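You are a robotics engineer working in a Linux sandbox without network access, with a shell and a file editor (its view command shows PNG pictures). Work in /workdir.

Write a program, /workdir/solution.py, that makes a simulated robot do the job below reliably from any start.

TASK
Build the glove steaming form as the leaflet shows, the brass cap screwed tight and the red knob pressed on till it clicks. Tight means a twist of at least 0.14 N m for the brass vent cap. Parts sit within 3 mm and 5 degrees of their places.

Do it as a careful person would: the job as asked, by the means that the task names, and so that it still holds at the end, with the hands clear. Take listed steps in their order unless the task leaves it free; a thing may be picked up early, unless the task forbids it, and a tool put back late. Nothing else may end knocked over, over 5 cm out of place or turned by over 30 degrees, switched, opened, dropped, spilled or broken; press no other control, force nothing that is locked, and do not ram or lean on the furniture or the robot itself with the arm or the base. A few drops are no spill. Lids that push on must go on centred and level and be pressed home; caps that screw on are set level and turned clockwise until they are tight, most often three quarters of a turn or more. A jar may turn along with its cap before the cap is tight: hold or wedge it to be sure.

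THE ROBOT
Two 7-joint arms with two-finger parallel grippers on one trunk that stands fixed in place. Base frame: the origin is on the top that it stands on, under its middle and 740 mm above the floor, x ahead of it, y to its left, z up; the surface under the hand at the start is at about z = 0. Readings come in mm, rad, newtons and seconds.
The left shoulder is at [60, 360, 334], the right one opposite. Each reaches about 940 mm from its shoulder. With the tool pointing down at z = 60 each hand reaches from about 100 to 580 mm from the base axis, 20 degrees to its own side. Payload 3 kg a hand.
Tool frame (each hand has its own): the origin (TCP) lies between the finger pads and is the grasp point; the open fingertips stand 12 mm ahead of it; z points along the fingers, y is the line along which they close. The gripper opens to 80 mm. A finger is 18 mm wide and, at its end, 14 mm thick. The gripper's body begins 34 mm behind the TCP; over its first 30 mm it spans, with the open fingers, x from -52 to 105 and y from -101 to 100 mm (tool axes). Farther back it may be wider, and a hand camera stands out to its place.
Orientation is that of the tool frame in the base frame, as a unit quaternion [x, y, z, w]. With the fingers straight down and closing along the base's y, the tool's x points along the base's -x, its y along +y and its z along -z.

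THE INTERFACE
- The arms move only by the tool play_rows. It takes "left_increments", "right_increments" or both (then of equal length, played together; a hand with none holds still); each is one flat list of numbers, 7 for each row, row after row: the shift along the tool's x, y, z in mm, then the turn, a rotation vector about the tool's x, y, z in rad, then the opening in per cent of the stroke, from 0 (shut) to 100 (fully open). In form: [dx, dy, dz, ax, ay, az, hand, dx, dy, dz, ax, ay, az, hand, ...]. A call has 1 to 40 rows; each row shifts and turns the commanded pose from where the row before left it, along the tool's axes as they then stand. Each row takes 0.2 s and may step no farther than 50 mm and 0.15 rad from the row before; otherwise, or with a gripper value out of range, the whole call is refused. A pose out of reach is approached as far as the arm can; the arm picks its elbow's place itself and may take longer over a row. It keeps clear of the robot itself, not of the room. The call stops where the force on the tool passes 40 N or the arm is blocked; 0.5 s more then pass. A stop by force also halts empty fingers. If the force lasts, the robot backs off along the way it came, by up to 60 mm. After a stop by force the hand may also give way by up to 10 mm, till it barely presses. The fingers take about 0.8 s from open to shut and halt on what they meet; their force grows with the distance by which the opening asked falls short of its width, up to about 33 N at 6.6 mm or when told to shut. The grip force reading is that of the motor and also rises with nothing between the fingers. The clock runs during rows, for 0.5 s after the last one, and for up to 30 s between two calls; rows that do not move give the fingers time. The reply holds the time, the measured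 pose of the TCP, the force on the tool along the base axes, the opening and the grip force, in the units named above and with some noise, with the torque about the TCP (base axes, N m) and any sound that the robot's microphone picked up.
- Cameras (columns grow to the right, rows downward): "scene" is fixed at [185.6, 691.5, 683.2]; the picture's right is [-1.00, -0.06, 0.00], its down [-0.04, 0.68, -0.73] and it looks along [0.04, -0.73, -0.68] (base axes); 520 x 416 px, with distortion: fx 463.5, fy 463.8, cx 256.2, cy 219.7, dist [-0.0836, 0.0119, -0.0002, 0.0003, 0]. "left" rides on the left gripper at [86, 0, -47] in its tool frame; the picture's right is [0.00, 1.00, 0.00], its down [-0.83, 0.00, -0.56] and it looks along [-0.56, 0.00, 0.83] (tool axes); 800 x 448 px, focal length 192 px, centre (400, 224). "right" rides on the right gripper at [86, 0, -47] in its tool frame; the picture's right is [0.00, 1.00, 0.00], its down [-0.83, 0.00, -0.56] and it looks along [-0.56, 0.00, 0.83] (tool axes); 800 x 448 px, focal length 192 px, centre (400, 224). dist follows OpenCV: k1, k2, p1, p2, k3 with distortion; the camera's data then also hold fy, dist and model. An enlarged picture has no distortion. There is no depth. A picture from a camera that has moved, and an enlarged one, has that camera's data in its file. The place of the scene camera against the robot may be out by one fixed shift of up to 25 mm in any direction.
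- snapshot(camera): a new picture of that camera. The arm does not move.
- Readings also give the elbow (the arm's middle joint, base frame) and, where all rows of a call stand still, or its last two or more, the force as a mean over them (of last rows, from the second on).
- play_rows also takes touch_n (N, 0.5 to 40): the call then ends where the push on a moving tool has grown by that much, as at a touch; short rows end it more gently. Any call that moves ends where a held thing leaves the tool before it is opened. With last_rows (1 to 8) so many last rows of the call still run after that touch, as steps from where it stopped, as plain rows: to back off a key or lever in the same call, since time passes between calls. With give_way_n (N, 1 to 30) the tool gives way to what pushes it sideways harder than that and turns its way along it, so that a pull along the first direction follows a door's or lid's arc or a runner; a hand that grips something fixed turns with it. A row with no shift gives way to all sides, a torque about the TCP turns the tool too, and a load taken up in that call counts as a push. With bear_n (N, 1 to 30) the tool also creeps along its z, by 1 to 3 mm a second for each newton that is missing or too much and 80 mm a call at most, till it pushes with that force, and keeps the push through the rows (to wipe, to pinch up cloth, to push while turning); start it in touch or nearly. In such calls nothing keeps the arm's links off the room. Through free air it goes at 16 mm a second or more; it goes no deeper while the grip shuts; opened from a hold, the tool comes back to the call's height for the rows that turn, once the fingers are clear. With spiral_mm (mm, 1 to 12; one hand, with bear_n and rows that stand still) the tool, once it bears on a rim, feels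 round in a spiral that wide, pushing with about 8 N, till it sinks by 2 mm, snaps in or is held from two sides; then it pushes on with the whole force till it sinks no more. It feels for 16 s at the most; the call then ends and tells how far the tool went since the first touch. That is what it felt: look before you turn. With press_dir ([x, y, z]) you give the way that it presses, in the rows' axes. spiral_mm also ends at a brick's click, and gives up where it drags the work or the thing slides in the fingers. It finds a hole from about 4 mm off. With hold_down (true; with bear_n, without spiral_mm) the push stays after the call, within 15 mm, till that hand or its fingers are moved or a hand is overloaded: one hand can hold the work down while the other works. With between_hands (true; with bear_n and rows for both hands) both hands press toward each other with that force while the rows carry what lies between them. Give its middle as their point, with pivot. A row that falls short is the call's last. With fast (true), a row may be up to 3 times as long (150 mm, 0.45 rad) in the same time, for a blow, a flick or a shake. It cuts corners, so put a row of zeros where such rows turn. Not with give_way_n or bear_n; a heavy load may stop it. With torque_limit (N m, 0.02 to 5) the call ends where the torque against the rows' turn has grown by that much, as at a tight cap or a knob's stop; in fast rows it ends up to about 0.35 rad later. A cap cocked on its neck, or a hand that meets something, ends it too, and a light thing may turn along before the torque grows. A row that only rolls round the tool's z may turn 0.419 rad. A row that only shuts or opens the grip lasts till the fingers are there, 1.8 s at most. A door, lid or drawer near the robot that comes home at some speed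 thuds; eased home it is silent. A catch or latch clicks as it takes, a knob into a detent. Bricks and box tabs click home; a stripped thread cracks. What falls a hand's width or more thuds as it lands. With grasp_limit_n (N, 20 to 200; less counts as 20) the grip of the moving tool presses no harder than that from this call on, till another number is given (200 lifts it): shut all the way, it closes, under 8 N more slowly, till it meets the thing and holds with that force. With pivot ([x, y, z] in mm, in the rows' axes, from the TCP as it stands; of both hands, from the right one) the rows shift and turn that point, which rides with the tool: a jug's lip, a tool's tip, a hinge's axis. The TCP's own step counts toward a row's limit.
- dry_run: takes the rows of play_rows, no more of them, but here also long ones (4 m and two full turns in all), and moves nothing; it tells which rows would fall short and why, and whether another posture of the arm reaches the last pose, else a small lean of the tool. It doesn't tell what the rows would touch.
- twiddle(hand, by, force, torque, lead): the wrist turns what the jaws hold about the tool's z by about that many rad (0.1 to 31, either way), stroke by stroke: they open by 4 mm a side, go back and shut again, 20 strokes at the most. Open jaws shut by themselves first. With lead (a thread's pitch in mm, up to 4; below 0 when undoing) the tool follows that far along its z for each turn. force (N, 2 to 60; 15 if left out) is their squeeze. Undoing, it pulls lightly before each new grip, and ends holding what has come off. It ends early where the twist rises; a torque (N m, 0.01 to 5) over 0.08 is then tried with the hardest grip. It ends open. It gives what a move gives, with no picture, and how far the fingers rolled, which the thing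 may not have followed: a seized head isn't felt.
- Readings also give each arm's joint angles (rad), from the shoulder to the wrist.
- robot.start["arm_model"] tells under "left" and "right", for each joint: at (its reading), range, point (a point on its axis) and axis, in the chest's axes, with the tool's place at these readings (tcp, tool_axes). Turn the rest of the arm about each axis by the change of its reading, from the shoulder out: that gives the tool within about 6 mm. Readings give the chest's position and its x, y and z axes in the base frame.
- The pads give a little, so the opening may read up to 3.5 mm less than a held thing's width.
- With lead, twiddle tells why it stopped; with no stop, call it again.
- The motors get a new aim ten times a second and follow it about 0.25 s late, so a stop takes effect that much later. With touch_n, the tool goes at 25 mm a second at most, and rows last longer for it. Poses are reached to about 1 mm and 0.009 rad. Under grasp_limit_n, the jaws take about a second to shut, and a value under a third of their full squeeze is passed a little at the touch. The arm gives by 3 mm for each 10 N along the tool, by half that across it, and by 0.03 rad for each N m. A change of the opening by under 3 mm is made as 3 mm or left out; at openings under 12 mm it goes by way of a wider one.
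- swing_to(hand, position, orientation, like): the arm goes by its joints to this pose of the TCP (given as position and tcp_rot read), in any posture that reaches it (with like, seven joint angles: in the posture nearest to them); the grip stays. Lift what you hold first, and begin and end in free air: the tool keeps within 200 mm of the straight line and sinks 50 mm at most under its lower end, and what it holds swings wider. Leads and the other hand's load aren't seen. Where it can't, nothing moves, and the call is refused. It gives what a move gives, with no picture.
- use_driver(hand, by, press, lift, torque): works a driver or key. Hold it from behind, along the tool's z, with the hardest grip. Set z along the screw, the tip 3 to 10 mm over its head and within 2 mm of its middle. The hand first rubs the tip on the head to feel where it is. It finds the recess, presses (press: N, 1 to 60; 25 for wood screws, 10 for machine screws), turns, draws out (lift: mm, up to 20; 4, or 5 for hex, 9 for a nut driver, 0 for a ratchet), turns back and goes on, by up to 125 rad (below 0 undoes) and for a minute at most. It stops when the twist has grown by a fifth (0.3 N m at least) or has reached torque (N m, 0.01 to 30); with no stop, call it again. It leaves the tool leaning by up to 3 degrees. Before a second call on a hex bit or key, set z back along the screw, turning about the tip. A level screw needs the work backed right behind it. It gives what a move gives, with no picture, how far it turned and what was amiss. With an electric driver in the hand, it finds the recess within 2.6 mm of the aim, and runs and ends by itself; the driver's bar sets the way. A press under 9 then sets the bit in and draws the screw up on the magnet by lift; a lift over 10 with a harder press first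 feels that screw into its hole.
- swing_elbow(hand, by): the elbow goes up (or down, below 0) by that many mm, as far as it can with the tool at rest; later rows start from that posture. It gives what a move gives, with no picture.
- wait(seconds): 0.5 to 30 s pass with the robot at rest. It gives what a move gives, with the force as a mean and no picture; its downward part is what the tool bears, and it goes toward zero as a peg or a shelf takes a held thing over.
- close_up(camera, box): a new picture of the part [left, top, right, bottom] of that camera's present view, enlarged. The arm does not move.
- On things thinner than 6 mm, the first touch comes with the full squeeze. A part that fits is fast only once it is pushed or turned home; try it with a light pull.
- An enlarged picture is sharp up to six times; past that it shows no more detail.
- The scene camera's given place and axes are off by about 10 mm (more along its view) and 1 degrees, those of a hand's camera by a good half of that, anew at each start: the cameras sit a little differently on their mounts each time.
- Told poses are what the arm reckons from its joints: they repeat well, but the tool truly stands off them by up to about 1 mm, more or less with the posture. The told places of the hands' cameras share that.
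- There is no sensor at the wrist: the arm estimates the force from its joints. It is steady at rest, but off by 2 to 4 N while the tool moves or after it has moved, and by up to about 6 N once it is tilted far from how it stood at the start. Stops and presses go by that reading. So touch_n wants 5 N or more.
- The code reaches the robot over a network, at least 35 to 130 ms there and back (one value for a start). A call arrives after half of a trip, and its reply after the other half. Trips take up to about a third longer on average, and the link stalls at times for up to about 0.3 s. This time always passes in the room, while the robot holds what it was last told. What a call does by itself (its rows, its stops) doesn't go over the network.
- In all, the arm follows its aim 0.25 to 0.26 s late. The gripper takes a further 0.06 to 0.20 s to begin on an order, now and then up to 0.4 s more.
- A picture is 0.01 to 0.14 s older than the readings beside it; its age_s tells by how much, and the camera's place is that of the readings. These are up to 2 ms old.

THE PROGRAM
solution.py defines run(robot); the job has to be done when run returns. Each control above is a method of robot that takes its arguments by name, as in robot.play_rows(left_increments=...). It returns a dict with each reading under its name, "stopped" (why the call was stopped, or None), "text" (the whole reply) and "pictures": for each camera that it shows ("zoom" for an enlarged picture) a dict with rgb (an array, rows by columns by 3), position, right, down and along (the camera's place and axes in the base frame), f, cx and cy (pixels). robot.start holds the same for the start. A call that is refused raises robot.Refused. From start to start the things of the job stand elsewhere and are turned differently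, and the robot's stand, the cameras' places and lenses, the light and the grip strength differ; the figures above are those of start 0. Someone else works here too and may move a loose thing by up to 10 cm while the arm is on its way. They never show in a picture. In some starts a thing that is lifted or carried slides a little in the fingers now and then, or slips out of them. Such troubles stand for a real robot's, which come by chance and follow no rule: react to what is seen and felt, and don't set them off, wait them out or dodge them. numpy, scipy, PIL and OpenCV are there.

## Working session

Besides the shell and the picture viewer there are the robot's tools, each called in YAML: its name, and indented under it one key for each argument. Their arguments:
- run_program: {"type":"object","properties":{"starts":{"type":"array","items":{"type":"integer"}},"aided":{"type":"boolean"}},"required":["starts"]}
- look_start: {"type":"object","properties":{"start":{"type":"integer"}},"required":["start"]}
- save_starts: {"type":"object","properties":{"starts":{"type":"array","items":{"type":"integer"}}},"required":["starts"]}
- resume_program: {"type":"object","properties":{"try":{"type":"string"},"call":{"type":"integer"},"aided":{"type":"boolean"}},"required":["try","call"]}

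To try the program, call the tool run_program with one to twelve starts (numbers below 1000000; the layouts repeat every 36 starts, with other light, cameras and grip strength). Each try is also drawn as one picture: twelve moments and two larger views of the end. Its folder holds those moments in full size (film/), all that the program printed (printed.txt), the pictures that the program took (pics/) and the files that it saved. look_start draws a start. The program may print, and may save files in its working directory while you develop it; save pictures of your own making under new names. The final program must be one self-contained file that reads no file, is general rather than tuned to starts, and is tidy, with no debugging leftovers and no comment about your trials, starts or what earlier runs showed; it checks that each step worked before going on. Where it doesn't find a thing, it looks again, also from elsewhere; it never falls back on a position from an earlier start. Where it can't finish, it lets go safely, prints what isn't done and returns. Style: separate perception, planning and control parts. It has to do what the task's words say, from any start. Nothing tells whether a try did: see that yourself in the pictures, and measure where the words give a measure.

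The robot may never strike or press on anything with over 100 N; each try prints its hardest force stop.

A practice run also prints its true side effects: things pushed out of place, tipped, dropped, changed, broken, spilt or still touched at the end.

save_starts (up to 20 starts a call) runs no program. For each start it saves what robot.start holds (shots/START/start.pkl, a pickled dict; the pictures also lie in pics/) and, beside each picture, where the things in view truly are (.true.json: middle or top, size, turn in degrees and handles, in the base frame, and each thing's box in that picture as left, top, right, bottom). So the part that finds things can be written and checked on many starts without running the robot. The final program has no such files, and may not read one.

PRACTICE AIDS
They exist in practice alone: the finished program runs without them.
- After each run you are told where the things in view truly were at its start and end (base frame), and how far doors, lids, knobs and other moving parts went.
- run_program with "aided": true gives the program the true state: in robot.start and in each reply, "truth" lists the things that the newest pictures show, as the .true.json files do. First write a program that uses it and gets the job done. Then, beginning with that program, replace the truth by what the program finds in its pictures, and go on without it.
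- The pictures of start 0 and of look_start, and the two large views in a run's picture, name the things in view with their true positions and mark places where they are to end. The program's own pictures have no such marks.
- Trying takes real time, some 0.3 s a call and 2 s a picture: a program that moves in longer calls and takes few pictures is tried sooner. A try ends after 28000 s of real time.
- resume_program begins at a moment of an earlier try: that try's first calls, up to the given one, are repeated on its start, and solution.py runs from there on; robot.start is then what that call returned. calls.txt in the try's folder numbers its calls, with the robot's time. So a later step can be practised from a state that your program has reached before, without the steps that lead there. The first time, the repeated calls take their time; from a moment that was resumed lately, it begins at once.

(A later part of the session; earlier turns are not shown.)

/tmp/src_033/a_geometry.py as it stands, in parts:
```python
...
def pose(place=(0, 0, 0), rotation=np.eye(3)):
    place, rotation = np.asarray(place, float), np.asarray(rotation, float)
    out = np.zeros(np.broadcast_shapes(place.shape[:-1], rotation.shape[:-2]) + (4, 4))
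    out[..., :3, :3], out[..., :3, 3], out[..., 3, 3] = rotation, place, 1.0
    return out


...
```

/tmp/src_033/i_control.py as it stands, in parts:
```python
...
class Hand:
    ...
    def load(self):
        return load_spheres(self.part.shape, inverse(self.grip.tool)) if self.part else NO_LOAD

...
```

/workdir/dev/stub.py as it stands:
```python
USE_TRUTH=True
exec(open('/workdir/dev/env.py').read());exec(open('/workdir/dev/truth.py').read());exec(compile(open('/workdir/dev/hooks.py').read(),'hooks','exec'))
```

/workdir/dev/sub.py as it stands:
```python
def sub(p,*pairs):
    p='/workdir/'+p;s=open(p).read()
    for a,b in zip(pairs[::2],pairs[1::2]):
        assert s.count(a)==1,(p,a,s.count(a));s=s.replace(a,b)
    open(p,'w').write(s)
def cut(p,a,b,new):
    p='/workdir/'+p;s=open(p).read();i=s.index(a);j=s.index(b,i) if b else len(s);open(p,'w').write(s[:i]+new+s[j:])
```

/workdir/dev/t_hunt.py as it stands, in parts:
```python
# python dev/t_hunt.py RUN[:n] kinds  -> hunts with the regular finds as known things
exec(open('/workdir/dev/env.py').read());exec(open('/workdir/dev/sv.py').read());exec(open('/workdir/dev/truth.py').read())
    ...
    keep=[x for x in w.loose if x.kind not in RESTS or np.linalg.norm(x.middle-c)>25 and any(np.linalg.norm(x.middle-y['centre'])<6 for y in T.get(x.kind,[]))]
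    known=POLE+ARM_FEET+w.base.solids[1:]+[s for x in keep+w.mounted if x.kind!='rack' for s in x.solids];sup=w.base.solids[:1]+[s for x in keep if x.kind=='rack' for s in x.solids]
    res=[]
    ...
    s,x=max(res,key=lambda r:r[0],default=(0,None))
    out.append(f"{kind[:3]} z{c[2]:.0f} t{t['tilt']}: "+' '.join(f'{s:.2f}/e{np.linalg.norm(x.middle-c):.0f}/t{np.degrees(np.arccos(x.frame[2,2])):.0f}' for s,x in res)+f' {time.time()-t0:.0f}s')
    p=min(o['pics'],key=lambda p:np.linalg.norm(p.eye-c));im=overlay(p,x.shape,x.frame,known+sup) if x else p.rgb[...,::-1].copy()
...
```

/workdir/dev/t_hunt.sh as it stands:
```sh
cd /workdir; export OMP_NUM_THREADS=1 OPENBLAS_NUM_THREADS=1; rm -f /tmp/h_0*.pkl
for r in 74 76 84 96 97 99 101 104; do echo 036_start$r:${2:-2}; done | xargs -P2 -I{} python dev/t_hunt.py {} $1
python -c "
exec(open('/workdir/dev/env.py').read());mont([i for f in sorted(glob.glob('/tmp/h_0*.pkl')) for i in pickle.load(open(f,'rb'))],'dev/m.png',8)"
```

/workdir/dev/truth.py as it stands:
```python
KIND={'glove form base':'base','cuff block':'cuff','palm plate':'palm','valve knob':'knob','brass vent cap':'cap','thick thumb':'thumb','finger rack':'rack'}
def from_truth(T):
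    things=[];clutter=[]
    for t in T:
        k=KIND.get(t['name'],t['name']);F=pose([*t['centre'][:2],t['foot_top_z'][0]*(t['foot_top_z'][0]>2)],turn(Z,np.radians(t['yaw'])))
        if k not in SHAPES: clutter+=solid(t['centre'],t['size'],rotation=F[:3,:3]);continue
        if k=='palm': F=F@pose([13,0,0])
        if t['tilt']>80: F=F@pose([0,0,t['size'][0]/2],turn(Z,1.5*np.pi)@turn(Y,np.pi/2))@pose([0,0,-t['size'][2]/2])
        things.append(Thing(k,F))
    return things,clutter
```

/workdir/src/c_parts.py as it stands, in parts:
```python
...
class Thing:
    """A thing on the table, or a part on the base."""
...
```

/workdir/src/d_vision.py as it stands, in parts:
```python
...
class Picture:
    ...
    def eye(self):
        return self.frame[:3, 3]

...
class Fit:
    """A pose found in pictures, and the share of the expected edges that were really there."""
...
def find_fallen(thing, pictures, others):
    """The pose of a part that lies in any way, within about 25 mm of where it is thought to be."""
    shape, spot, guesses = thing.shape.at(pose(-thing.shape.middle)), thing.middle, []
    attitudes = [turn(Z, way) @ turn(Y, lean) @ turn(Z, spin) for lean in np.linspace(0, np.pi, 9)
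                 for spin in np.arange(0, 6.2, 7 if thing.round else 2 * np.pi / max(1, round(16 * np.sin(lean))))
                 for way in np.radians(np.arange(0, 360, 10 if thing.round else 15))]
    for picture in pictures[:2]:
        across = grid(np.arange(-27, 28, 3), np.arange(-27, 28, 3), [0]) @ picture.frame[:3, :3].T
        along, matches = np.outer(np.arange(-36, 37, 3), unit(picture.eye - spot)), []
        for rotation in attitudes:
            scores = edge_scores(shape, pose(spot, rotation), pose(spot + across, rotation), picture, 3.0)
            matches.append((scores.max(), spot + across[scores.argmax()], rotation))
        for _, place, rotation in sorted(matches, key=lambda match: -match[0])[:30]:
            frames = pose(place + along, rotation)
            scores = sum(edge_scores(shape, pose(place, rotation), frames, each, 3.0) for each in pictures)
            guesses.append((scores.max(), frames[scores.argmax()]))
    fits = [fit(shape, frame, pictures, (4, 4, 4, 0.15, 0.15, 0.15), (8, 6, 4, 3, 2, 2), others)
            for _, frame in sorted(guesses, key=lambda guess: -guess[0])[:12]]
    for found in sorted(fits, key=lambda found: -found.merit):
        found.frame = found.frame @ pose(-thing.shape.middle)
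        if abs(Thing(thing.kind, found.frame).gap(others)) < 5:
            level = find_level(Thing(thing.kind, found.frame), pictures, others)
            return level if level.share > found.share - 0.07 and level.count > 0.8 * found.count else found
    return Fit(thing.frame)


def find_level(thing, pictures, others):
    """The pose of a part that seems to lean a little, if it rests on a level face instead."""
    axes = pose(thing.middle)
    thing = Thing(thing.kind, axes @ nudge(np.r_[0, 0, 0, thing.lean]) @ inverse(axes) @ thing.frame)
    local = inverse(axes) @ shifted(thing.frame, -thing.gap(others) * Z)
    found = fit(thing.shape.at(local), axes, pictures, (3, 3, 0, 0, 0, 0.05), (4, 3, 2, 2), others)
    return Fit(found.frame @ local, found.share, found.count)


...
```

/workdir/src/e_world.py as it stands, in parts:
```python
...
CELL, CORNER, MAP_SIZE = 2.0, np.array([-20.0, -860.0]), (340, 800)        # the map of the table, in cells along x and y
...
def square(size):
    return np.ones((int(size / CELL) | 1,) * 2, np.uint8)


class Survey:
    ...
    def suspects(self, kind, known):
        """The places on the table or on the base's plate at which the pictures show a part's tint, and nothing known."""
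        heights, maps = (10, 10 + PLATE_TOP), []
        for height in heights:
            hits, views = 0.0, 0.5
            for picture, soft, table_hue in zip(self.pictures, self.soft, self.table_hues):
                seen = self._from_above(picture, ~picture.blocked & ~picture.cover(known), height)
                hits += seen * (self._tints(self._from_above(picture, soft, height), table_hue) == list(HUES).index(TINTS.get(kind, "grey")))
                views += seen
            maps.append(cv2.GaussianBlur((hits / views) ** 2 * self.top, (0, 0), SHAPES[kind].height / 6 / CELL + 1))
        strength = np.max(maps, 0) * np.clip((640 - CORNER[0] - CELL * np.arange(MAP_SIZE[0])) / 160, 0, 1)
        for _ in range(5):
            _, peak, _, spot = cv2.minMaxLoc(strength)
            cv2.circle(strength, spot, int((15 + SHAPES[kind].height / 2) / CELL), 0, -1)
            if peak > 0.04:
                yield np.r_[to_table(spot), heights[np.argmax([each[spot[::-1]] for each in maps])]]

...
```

View /workdir/dev/m.png

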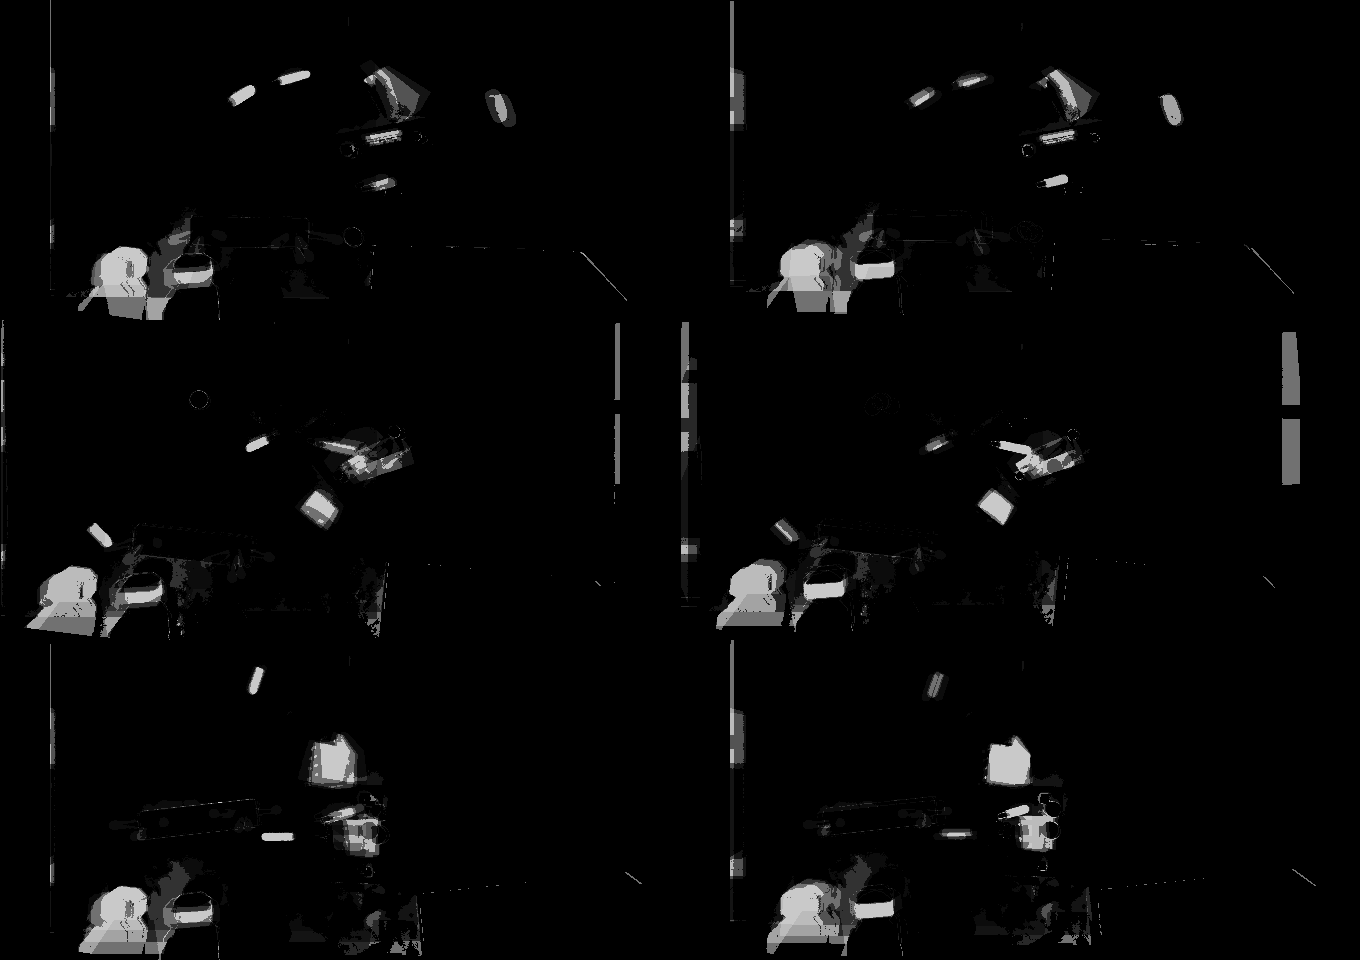

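```bash
cd /workdir; cat > /tmp/e4.py <<'EOF'
import sys; sys.path.insert(0,'/workdir/dev')
from sub import *
cut('src/d_vision.py','''    for found in sorted(fits, key=lambda found: -found.merit):''','''def find_level(''','''    fits = sorted((Fit(found.frame @ pose(-thing.shape.middle), found.share, found.count) for found in fits), key=lambda found: -found.merit)
    leaning = [found for found in fits if abs(Thing(thing.kind, found.frame).gap(others)) < 4]
    level = [find_level(Thing(thing.kind, found.frame @ twin), pictures, others)
             for found in fits[:3] for twin in [np.eye(4)] + TWINS.get(thing.kind, [])]
    return max(level + leaning, key=lambda found: found.merit + 0.4 * found.count * (found in level))


''')
sub('src/e_world.py','''(hits / views) ** 2 * self.top, (0, 0), SHAPES[kind].height / 6 / CELL + 1))
        strength = np.max(maps, 0) * np.clip((640 - CORNER[0] - CELL * np.arange(MAP_SIZE[0])) / 160, 0, 1)
        for _ in range(5):''','''(hits / views) ** 2, (0, 0), (15 if kind in ("cuff", "palm") else 7) / CELL))
        strength = np.max(maps, 0) * cv2.erode(self.top, square(70))
        for _ in range(6):''')
sub('dev/t_hunt.py',"known=POLE+ARM_FEET+","known=pickle.load(open(f'/workdir/runs/{run}/world1.pkl','rb'))['clutter']+POLE+ARM_FEET+","np.arccos(x.frame[2,2])","np.arccos(x.frame[2,2]*.99999)","for s,x in res)+","for s,x in res if s>.5 or np.linalg.norm(x.middle-c)<30)+")
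EOF
python /tmp/e4.py; time bash dev/t_hunt.sh cap,knob,short_,medium_,cuff,palm
```

```text
start76:2 cap z14 t90: 0.50/e7/t0 0.59/e238/t114 0.51/e7/t0 0.48/e7/t0 0.50/e7/t0 0.50/e7/t0 11s | kno z9 t0: 0.83/e1/t0 2s | sho z33 t90: 0.45/e5/t90 0.71/e520/t90 5s | med z9 t90: 0.74/e4/t90 4s | cuf z23 t0: 0.89/e1/t0 19s | pal z43 t40: 0.38/e7/t154 65s
start74:2 cap z32 t0: 0.89/e1/t0 2s | kno z9 t0: 0.82/e1/t0 2s | sho z31 t0:  11s | med z33 t90:  10s | cuf z47 t0:  59s | pal z12 t90: 0.50/e2/t90 66s
start84:2 cap z32 t0: 0.53/e564/t129 0.54/e102/t90 0.57/e1/t0 0.54/e563/t113 8s | kno z9 t180: 0.80/e1/t180 2s | sho z9 t90: 0.65/e4/t90 12s | med z33 t90: 0.65/e572/t90 11s | cuf z18 t97: 0.70/e1/t97 0.40/e15/t95 59s | pal z67 t40:  53s
start96:2 cap z8 t0: 0.87/e1/t0 2s | kno z9 t0: 0.82/e1/t0 2s | sho z31 t0: 0.58/e448/t65 11s | med z46 t0:  12s | cuf z18 t97: 0.39/e17/t95 54s | pal z12 t90: 0.44/e2/t90 0.44/e2/t89 68s
start97:2 cap z32 t180: 0.71/e1/t180 2s | kno z9 t180: 0.67/e1/t180 0.65/e1/t180 0.67/e1/t180 0.66/e1/t180 0.67/e1/t180 0.67/e1/t180 10s | sho z31 t0: 0.51/e252/t90 0.60/e74/t90 12s | med z33 t90: 0.33/e19/t74 0.65/e5/t90 10s | cuf z33 t95:  62s | pal z40 t90: 0.63/e2/t93 0.56/e2/t90 75s
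start99:2 cap z8 t0: 0.83/e1/t0 2s | kno z9 t180: 0.88/e1/t180 2s | sho z9 t90: 0.66/e4/t90 12s | med z46 t0:  10s | cuf z27 t92: 0.64/e2/t93 61s | pal z29 t83: 0.37/e25/t90 0.27/e10/t90 0.45/e22/t95 73s
start101:2 cap z32 t180: 0.96/e1/t180 2s | kno z33 t0: 0.80/e1/t0 2s | sho z32 t90: 0.52/e4/t90 12s | med z9 t90: 0.70/e4/t90 13s | cuf z18 t97: 0.28/e16/t95 0.53/e247/t89 65s | pal z28 t90: 0.82/e1/t90 12s
Still running in the background as job /tmp/bash_jobs.1000/9a86f37f9c15 (pid 15300).
```

View /workdir/dev/m.png

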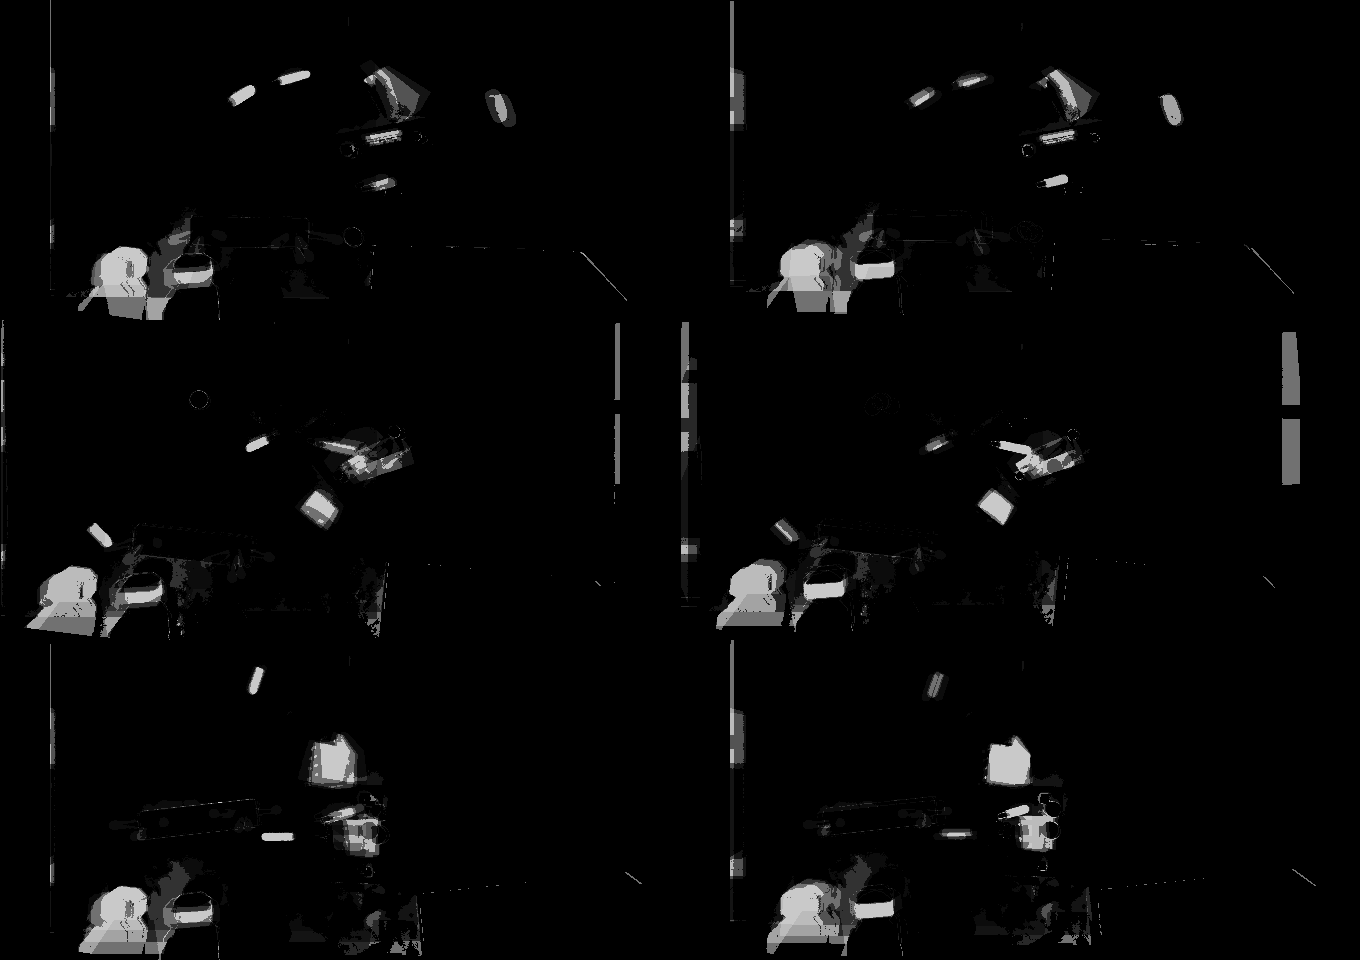

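```bash
cd /workdir; cp dev/stub.py solution.py; wc -l src/*.py; ls dev; ls runs | tail -30
```

```text
    84 src/a_geometry.py
   123 src/b_shapes.py
   197 src/c_parts.py
   306 src/d_vision.py
   285 src/e_world.py
   108 src/f_kinematics.py
   228 src/g_room.py
   370 src/h_grasps.py
   168 src/i_control.py
   414 src/j_job.py
  2283 total
__pycache__
base_cam.pkl
base_tcp.pkl
bundle.py
cal.pkl
env.py
fits.py
hooks.py
l1.png
l2.png
last.sh
lay.py
lib.py
log.sh
m.png
m1.png
m2.png
mont.py
mount_left.pkl
mount_right.pkl
p_drop.py
sim.py
simall.sh
st.pkl
stub.py
sub.py
sv.py
t0.py
t1.py
t_base.py
t_cal.py
t_cal2.py
t_cal3.py
t_cal4.py
t_cal5.py
t_draw.py
t_fing.py
t_g.py
t_gs.py
t_gs2.py
t_hold.py
t_hunt.py
t_hunt.sh
t_kin.py
t_lf.py
t_ov.py
t_ov2.py
t_ov3.py
t_parts.py
t_plan.py
t_plan2.py
t_rng.py
t_self.py
t_sv0.py
t_up.py
top.py
tri.py
truth.py
why.py
why2.py
xp.py
027_start30
027_start31
027_start35
028_start18
029_start17
030_start17
031_start17
032_start17
033_start38
033_start41
033_start58
033_start59
033_start61
033_start62
033_start63
033_start64
033_start65
033_start68
033_start69
033_start70
034_start61
035_start61
036_start101
036_start104
036_start74
036_start76
036_start84
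036_start96
036_start97
036_start99
```

```bash
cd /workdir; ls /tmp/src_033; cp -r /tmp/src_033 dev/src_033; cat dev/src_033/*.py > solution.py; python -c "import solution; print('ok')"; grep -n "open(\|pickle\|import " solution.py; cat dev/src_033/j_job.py
```

```text
a_geometry.py
b_shapes.py
c_parts.py
d_vision.py
e_world.py
f_kinematics.py
g_room.py
h_grasps.py
i_control.py
j_job.py
ok
1:import cv2
2:import numpy as np
3:from scipy.sparse.csgraph import dijkstra
4:from scipy.spatial.transform import Rotation


# =============================================================================
# Control: the job
# =============================================================================

TIGHT = 0.17                # N m: the twist that the cap has to bear, with a margin
VIEWS = ({"left": ((230, 270), (300, 0)), "right": ((300, -240), (220, -500))},
         {"left": ((330, 140), (200, -90)), "right": ((220, -170), (370, -420))})


def apart(frame, other):
    """How far two poses differ: mm, with a degree counted as one mm."""
    step = difference(frame, other)
    return np.linalg.norm(step[:3]) + np.degrees(np.linalg.norm(step[3:]))


class Job:
    """Builds the form step by step, one hand at a time."""

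    def __init__(self, robot):
        self.hands = {name: Hand(robot, name) for name in HANDS}
        self.world, self.done, self.surveys, self.lost = World(), 0, 0, True
        self.planner = Planner(self.world, {name: hand.arm for name, hand in self.hands.items()})
        self.active = self.hands[HANDS[0]]

    # ---- getting about

    def other(self, hand):
        return self.hands[HANDS[hand.name == HANDS[0]]]

    def swing(self, hand, joints):
        """Go to a posture by a clear way; False if there is none."""
        if np.abs(hand.joints - joints).max() < 0.02:
            return True
        other = self.other(hand)
        room = Room(hand.arm, self.world.solids() + arm_solids(other.arm, other.joints))
        way = room.route(hand.joints, joints, hand.width, hand.load)
        for stop in way or ():
            hand.swing(stop)
        return way is not None

    def park(self, hand):
        joints = self.planner.parks[hand.name]
        return np.abs(hand.joints - joints).max() < 0.2 or self.swing(hand, joints)

    def travel(self, hand, joints):
        other = self.other(hand)
        parked = self.park(other) or self.park(hand) and self.park(other)
        self.active, self.planner.favourite = hand, hand.name
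        if not (parked and self.swing(hand, joints)):
            raise Trouble(f"there is no clear way for the {hand.name} arm")

    # ---- looking

    def prepare(self):
        """Lift the hands over the leaflet and find their cameras' true places."""
        for hand in self.hands.values():
            hand.order = 100.0
            hand.rise(max(0.0, 400 - hand.tool[2, 3]))
        for hand in self.hands.values():
            for _ in range(4):
                if hand.calibrate():
                    break
                hand.move(hand.tool @ pose(rotation=turn(Z, 0.4 * hand.arm.side)))
            else:
                raise Trouble(f"the {hand.name} camera does not show its fingers")

    def survey(self):
        """Look over the whole table, from other places than the last time."""
        views, places = {}, VIEWS[self.surveys % len(VIEWS)]
        self.surveys += 1
        for hand in (self.active, self.other(self.active)):
            hand.own_view.frame = hand.own_view.tool @ hand.mount
            views[hand] = [hand.own_view]
            for x, y in places[hand.name]:
                self.travel(hand, self.planner.viewpoint(hand.name, x, y))
                views[hand].append(hand.overview())
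        wanted = [kind for kind, _, _ in STEPS[len(self.world.mounted):]]
        for hand in self.hands.values():
            if hand.part:
                wanted.remove(hand.part.kind)
        missing = self.world.update(list(views.values()), wanted)
        if missing:
            raise Lost(f"the {missing[0]} was not found")
        for hand in views:
            hand.mount = hand.own_view.mount
        self.lost = False

    def see(self, hand, thing):
        """Look closely at a thing on the table."""
        if thing is self.world.base:
            return self.see_form(hand, (0, POST_ROW, PALM_FOOT))
        picture = hand.look(carry(thing.frame, thing.shape.edges[:, :3]), 16, hand.jaws)
        found = find_on_table(thing, picture, self.world.solids(thing))
        if found.share < CLEAR:
            raise Lost(f"the {thing.kind} is not where it was")
        thing.frame = found.frame

    def see_form(self, hand, seat):
        """Look closely at the form around one place on it, or at all of it if little shows there."""
        world, shape = self.world, self.world.form(self.done)
        unsure = [each for part in world.mounted[self.done:] for rise in (0, 10) for each in placed(pose(rise * Z), part.solids)]
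        hiding = hand.holding + unsure + world.solids(world.base, *world.mounted)
        for span in (40, 110):
            picture = hand.look(carry(world.base.frame, seat + grid((-span, span), (-span, span), (0, 30))), 14, hand.jaws)
            found = find_on_table(world.base, picture, hiding, shape)
            if found.share > 0.8 * CLEAR and found.count > 35:
                return world.move(world.base, found.frame)
        if len(visible_edges(shape, world.base.frame, picture, hiding)[0]) > 60:
            raise Lost("the base is not where it was")

    def see_held(self, hand):
        """Check that the hand still holds its part, and find out how."""
        part = hand.part
        if not hand.has_part:
            raise Lost(f"the {part.kind} is not in the fingers")
        picture = hand.look(carry(hand.held, part.shape.edges[:, :3]), 12)
        found = find_in_hand(part, hand.held, picture, hand.jaws + self.world.solids())
        if found.share > 0.8 * CLEAR:
            hand.grip = hand.grip.at(inverse(found.frame) @ picture.tool)

    def see_seated(self, part, seat):
        """How far a part on the form stands proud of its place; infinite if that does not show from here."""
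        hand = self.active
        if np.linalg.norm(hand.tool[:3, 3] - part.middle) > 170:
            return np.inf
        hand.open_to(80)
        self.see_form(hand, seat)
        picture = hand.look(carry(part.frame, part.shape.edges[:, :3]), 16)
        found = find_seated(part, picture, hand.jaws + self.world.solids(part))
        step = found.frame[:3, 3] - part.frame[:3, 3]
        return step[2] if found.share > CLEAR and np.linalg.norm(step[:2]) < 2.5 else np.inf

    # ---- handling a part

    def let_go(self, hand):
        hand.open_to(min(hand.grip.width + 12, hand.grip.opening))
        hand.part = hand.grip = None

    def grasp(self, plan):
        """Shut the fingers on a thing; False if it stands otherwise than planned for. A way that fails is not tried again."""
        hand, thing, grip, planned = self.hands[plan.hand], plan.thing, plan.grip, plan.thing.frame
        self.planner.banned.add((hand.name, grip))
        hand.open_to(80)
        self.travel(hand, plan.pick.joints)
        self.see(hand, thing)
        if apart(planned, thing.frame) > 2.5:
            self.planner.banned.remove((hand.name, grip))
            return False
        tool = thing.frame @ inverse(planned) @ plan.pick.tool
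        if not hand.can_reach(shifted(tool, HOVER * Z), tool):
            return False
        hand.open_to(grip.opening)
        hand.move(shifted(tool, (HOVER - 5) * Z))
        if not hand.ease(tool):
            raise Lost(f"something is in the way to the {thing.kind}")
        hand.shut()
        for _ in range(2 * (grip.start is not grip.tool)):
            hand.open_to(grip.width + 6)
            hand.shut()
        if not -4.5 < hand.width - grip.width < 3:
            raise Lost(f"the {thing.kind} did not come between the fingers")
        hand.grip = grip.at(grip.tool @ inverse(tool) @ hand.tool)
        self.planner.banned.remove((hand.name, grip))
        return True

    def lift(self, hand, part):
        self.world.loose.remove(part)
        hand.part, hand.tries = part, 0
        hand.rise(HOVER, pace=15.0)

    def drag(self, hand, thing, frame):
        """Drag the gripped base or rack to a pose."""
        self.planner.dragged.add(thing.kind)
        if not hand.try_move(frame @ hand.grip.tool, pace=3.0, spin=0.03):
            raise Lost(f"the {thing.kind} does not slide")
        self.let_go(hand)
        self.world.move(thing, frame)
        hand.rise(HOVER)
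        self.lost = True

    def lower(self, hand, frame, travel):
        """Lower the held part toward a pose till it touches; returns how far above that it stopped."""
        grip, above = hand.grip, shifted(frame, (travel + 4) * Z)
        hand.move(shifted(above @ grip.tool, 22 * Z))
        free = hand.ease(above @ grip.tool, 4.0)
        self.see_held(hand)
        if not free or apart(grip.tool, hand.grip.tool) > 3:
            hand.rise(20)
            raise Trouble(f"the {hand.part.kind} slid in the fingers")
        tool = frame @ hand.grip.tool
        hand.settle(shifted(tool, (travel + 3) * Z))
        if hand.try_move(shifted(tool, (travel - 4) * Z), pace=1.0, touch_n=8) and travel:
            hand.try_move(shifted(tool, -4 * Z), pace=2.0, touch_n=8)
        if not hand.has_part:
            raise Lost(f"the {hand.part.kind} left the fingers")
        return hand.held[2, 3] - frame[2, 3]

    def set_aside(self, hand, goal=None):
        """Put the held part down on the table."""
        self.see_held(hand)
        part = hand.part
        station = self.planner.put_down(hand.name, part, hand.grip, hand.joints, goal)
        if station.cost == np.inf:
            raise Trouble(f"there is no place to put the {part.kind} down")
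        self.travel(hand, station.joints)
        self.see_held(hand)
        self.lower(hand, station.part, 0.0)
        part.frame = station.part
        self.let_go(hand)
        self.world.loose.append(part)
        hand.rise(station.rise + 15)
        self.planner.banned.clear()

    def mount(self, hand, seat, travel):
        """Bring the held part onto its post or into its socket; put it down if this grip will not do."""
        self.see_held(hand)
        part, grip, base = hand.part, hand.grip, self.world.base.frame
        station = place_station(self.planner.room(hand.name), part, grip, self.planner.goal(seat, travel), hand.joints)
        hand.tries += 1
        if station.cost == np.inf or hand.tries > 4:
            return self.set_aside(hand)
        self.travel(hand, station.joints)
        self.see_held(hand)
        self.see_form(hand, seat)
        if max(apart(grip.tool, hand.grip.tool), apart(base, self.world.base.frame)) > 3:
            return
        frame = self.world.base.frame @ inverse(base) @ station.part
        if not hand.can_reach(frame @ hand.grip.tool):
            raise Lost(f"the {hand.name} arm does not reach the {part.kind}'s place from this side")
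        proud = self.lower(hand, frame, travel)
        if proud > travel - 2.5:
            hand.bear(10, spiral_mm=3)
            proud = hand.held[2, 3] - frame[2, 3]
        if not hand.has_part or not -3.3 < proud < travel - 2.5:
            raise Trouble(f"the {part.kind} did not go on")
        if proud > 1.5 and part.kind not in DISCS:
            hand.try_move(shifted(frame @ hand.grip.tool, -8 * Z), pace=2.0, touch_n=22)
        self.let_go(hand)
        part.frame = self.world.base.frame @ pose(seat)
        self.world.mounted.append(part)
        hand.move(shifted(frame @ grip.tool, station.rise * Z))

    # ---- making a part fast

    def hover(self, part, seat, find):
        """Bring a hand over a part on the form, to the station that find gives for its room."""
        choices = [(find(self.planner.room(name, part), part, hand.joints), hand) for name, hand in self.hands.items()]
        station, hand = min(choices, key=lambda choice: choice[0].cost + (choice[1] is not self.active))
        if station.cost == np.inf:
            raise Trouble(f"no hand can get at the {part.kind} on the form")
        before = self.world.base.frame
        hand.open_to(80)
        self.travel(hand, station.joints)
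        self.see_form(hand, seat)
        if apart(before, self.world.base.frame) > 3:
            raise Trouble("the base has moved")
        station.tool = self.world.base.frame @ inverse(before) @ station.tool
        return hand, station

    def screw(self, cap, seat):
        """Turn the cap clockwise, stroke by stroke, till it bears the twist."""
        hand, station = self.hover(cap, seat, screw_station)
        hand.open_to(40)
        hand.move(shifted(station.tool, 25 * Z), shifted(station.tool, 3 * Z), pace=5.0, touch_n=10)
        for turned in np.arange(0, 11 * np.pi, station.stroke):
            start = shifted(station.tool, max(0.0, 3 - 0.2 * turned) * Z)
            hand.move(start)
            if hand.twiddle(station.stroke) and turned < 8.5 * np.pi:
                continue
            hand.move(start)
            if self.bears_twist(hand):
                hand.rise(station.rise)
                return
        raise Trouble("the cap does not get tight")

    def bears_twist(self, hand):
        """Twist the cap with the hardest grip; what the wrist is rid of as the jaws open is the twist that it bore."""
        hand.shut()
        if abs(hand.width - DISCS["cap"] + 1) > 3:
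            raise Trouble("the cap is not in the fingers")
        hand.move(hand.tool @ pose(rotation=turn(Z, 0.15)), spin=0.03)
        hand.wait()
        twist = hand.twist
        hand.open_to(40)
        return twist - hand.twist >= TIGHT

    def press(self, part, seat):
        """Feel for a part with the fingertips and, unless it is the cap, press it home.

        Returns how far it then stands proud, and whether it clicked."""
        hand, station = self.hover(part, seat, press_station)
        hand.open_to(station.opening)
        hand.move(shifted(station.tool, 20 * Z))
        if hand.try_move(shifted(station.tool, -5 * Z), pace=1.5, touch_n=7):
            self.world.mounted.remove(part)
            self.world.fallen.add(part.kind)
            raise Lost(f"the {part.kind} is not on the form")
        heard = hand.heard
        if part.kind != "cap" and not heard:
            hand.bear(29)
            heard = hand.heard
            if not heard and hand.tool[2, 3] - station.tool[2, 3] > 1.5:
                hand.try_move(shifted(hand.tool, -8 * Z), pace=0.7, touch_n=9)
                heard = hand.heard
        proud = hand.tool[2, 3] - station.tool[2, 3]
        hand.try_move(shifted(station.tool, (station.rise + 10) * Z))
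        return proud, "snap" in heard or "click" in heard

    def fasten(self, part, seat):
        """Screw or press a part home as it needs, and check by sight or by touch that it is."""
        proud, clicked = np.inf if part.kind == "knob" else self.see_seated(part, seat), False
        if part.kind == "cap":
            if proud == np.inf:
                self.press(part, seat)
            self.screw(part, seat)
            proud = self.see_seated(part, seat)
        if proud > 2:
            proud, clicked = self.press(part, seat)
        if proud > (3 if clicked else 2):
            raise Trouble(f"the {part.kind} is not home")

    # ---- the steps

    def fetch(self, part, seat, travel):
        """Take up a part, or first move it or something else so that it can be taken."""
        plan = self.planner.plan(part, seat, travel)
        if not plan.hand:
            self.planner.banned.clear()
            raise Lost(f"no hand can get at the {part.kind}")
        if not self.grasp(plan):
            return
        if plan.thing.kind not in RESTS:
            return self.drag(self.active, plan.thing, plan.goal.frame)
        self.lift(self.active, plan.thing)
        if not plan.goal.final:
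            self.set_aside(self.active, plan.goal)

    def advance(self):
        """Do the next piece of the present step."""
        kind, seat, travel = STEPS[self.done]
        world, hand = self.world, next((hand for hand in self.hands.values() if hand.part), None)
        part = next((thing for thing in world.loose if thing.kind == kind), None)
        if self.lost:
            self.survey()
        elif len(world.mounted) > self.done:
            self.fasten(world.mounted[-1], seat)
            self.done += 1
            self.planner.banned.clear()
        elif hand and hand.part.kind == kind:
            self.mount(hand, seat, travel)
        elif hand:
            self.set_aside(hand)
        elif part:
            self.fetch(part, seat, travel)
        else:
            world.fallen.add(kind)
            raise Lost(f"no {kind} was found")

    def back_off(self):
        """After a trouble: note what has left the fingers, and take the active hand straight up, out of the work."""
        for hand in self.hands.values():
            if hand.part and not hand.has_part:
                self.world.fallen.add(hand.part.kind)
                self.let_go(hand)
                self.lost = True
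        hand = self.active
        if not hand.part and hand.width > 5 and hand.order == 0:
            hand.open_to(hand.width + 10)
        for _ in range(8):
            if self.planner.room(hand.name).swing_gap(hand.joints[None], hand.width, hand.load)[0] > 15 and hand.tool[2, 3] > 70:
                break
            hand.try_move(shifted(hand.tool, 25 * Z), pace=10.0)

    def build(self):
        self.prepare()
        for step in range(len(STEPS)):
            troubles = 0
            for _ in range(60):
                try:
                    self.advance()
                except Trouble as trouble:
                    troubles += 1
                    if troubles > 10:
                        raise
                    print(f"Trying again: {trouble}.")
                    self.lost = self.lost or isinstance(trouble, Lost) or troubles % 3 == 0
                    self.back_off()
                if self.done > step:
                    break
            else:
                raise Trouble(f"the {STEPS[step][0]} does not get to its place")

    def finish(self):
        """Put down whatever is still held, and take the hands out of the way."""
        for hand in (self.active, self.other(self.active)):
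            try:
                if hand.part:
                    self.set_aside(hand)
                self.park(hand)
            except Trouble as trouble:
                print(f"The {hand.name} hand is not clear: {trouble}.")


def run(robot):
    job = Job(robot)
    try:
        job.build()
        print("The form is built.")
    except (Trouble, robot.Refused) as trouble:
        print(f"Stopped: {trouble}. Not done: {', '.join(kind for kind, _, _ in STEPS[job.done:])}.")
        job.back_off()
    job.finish()
```

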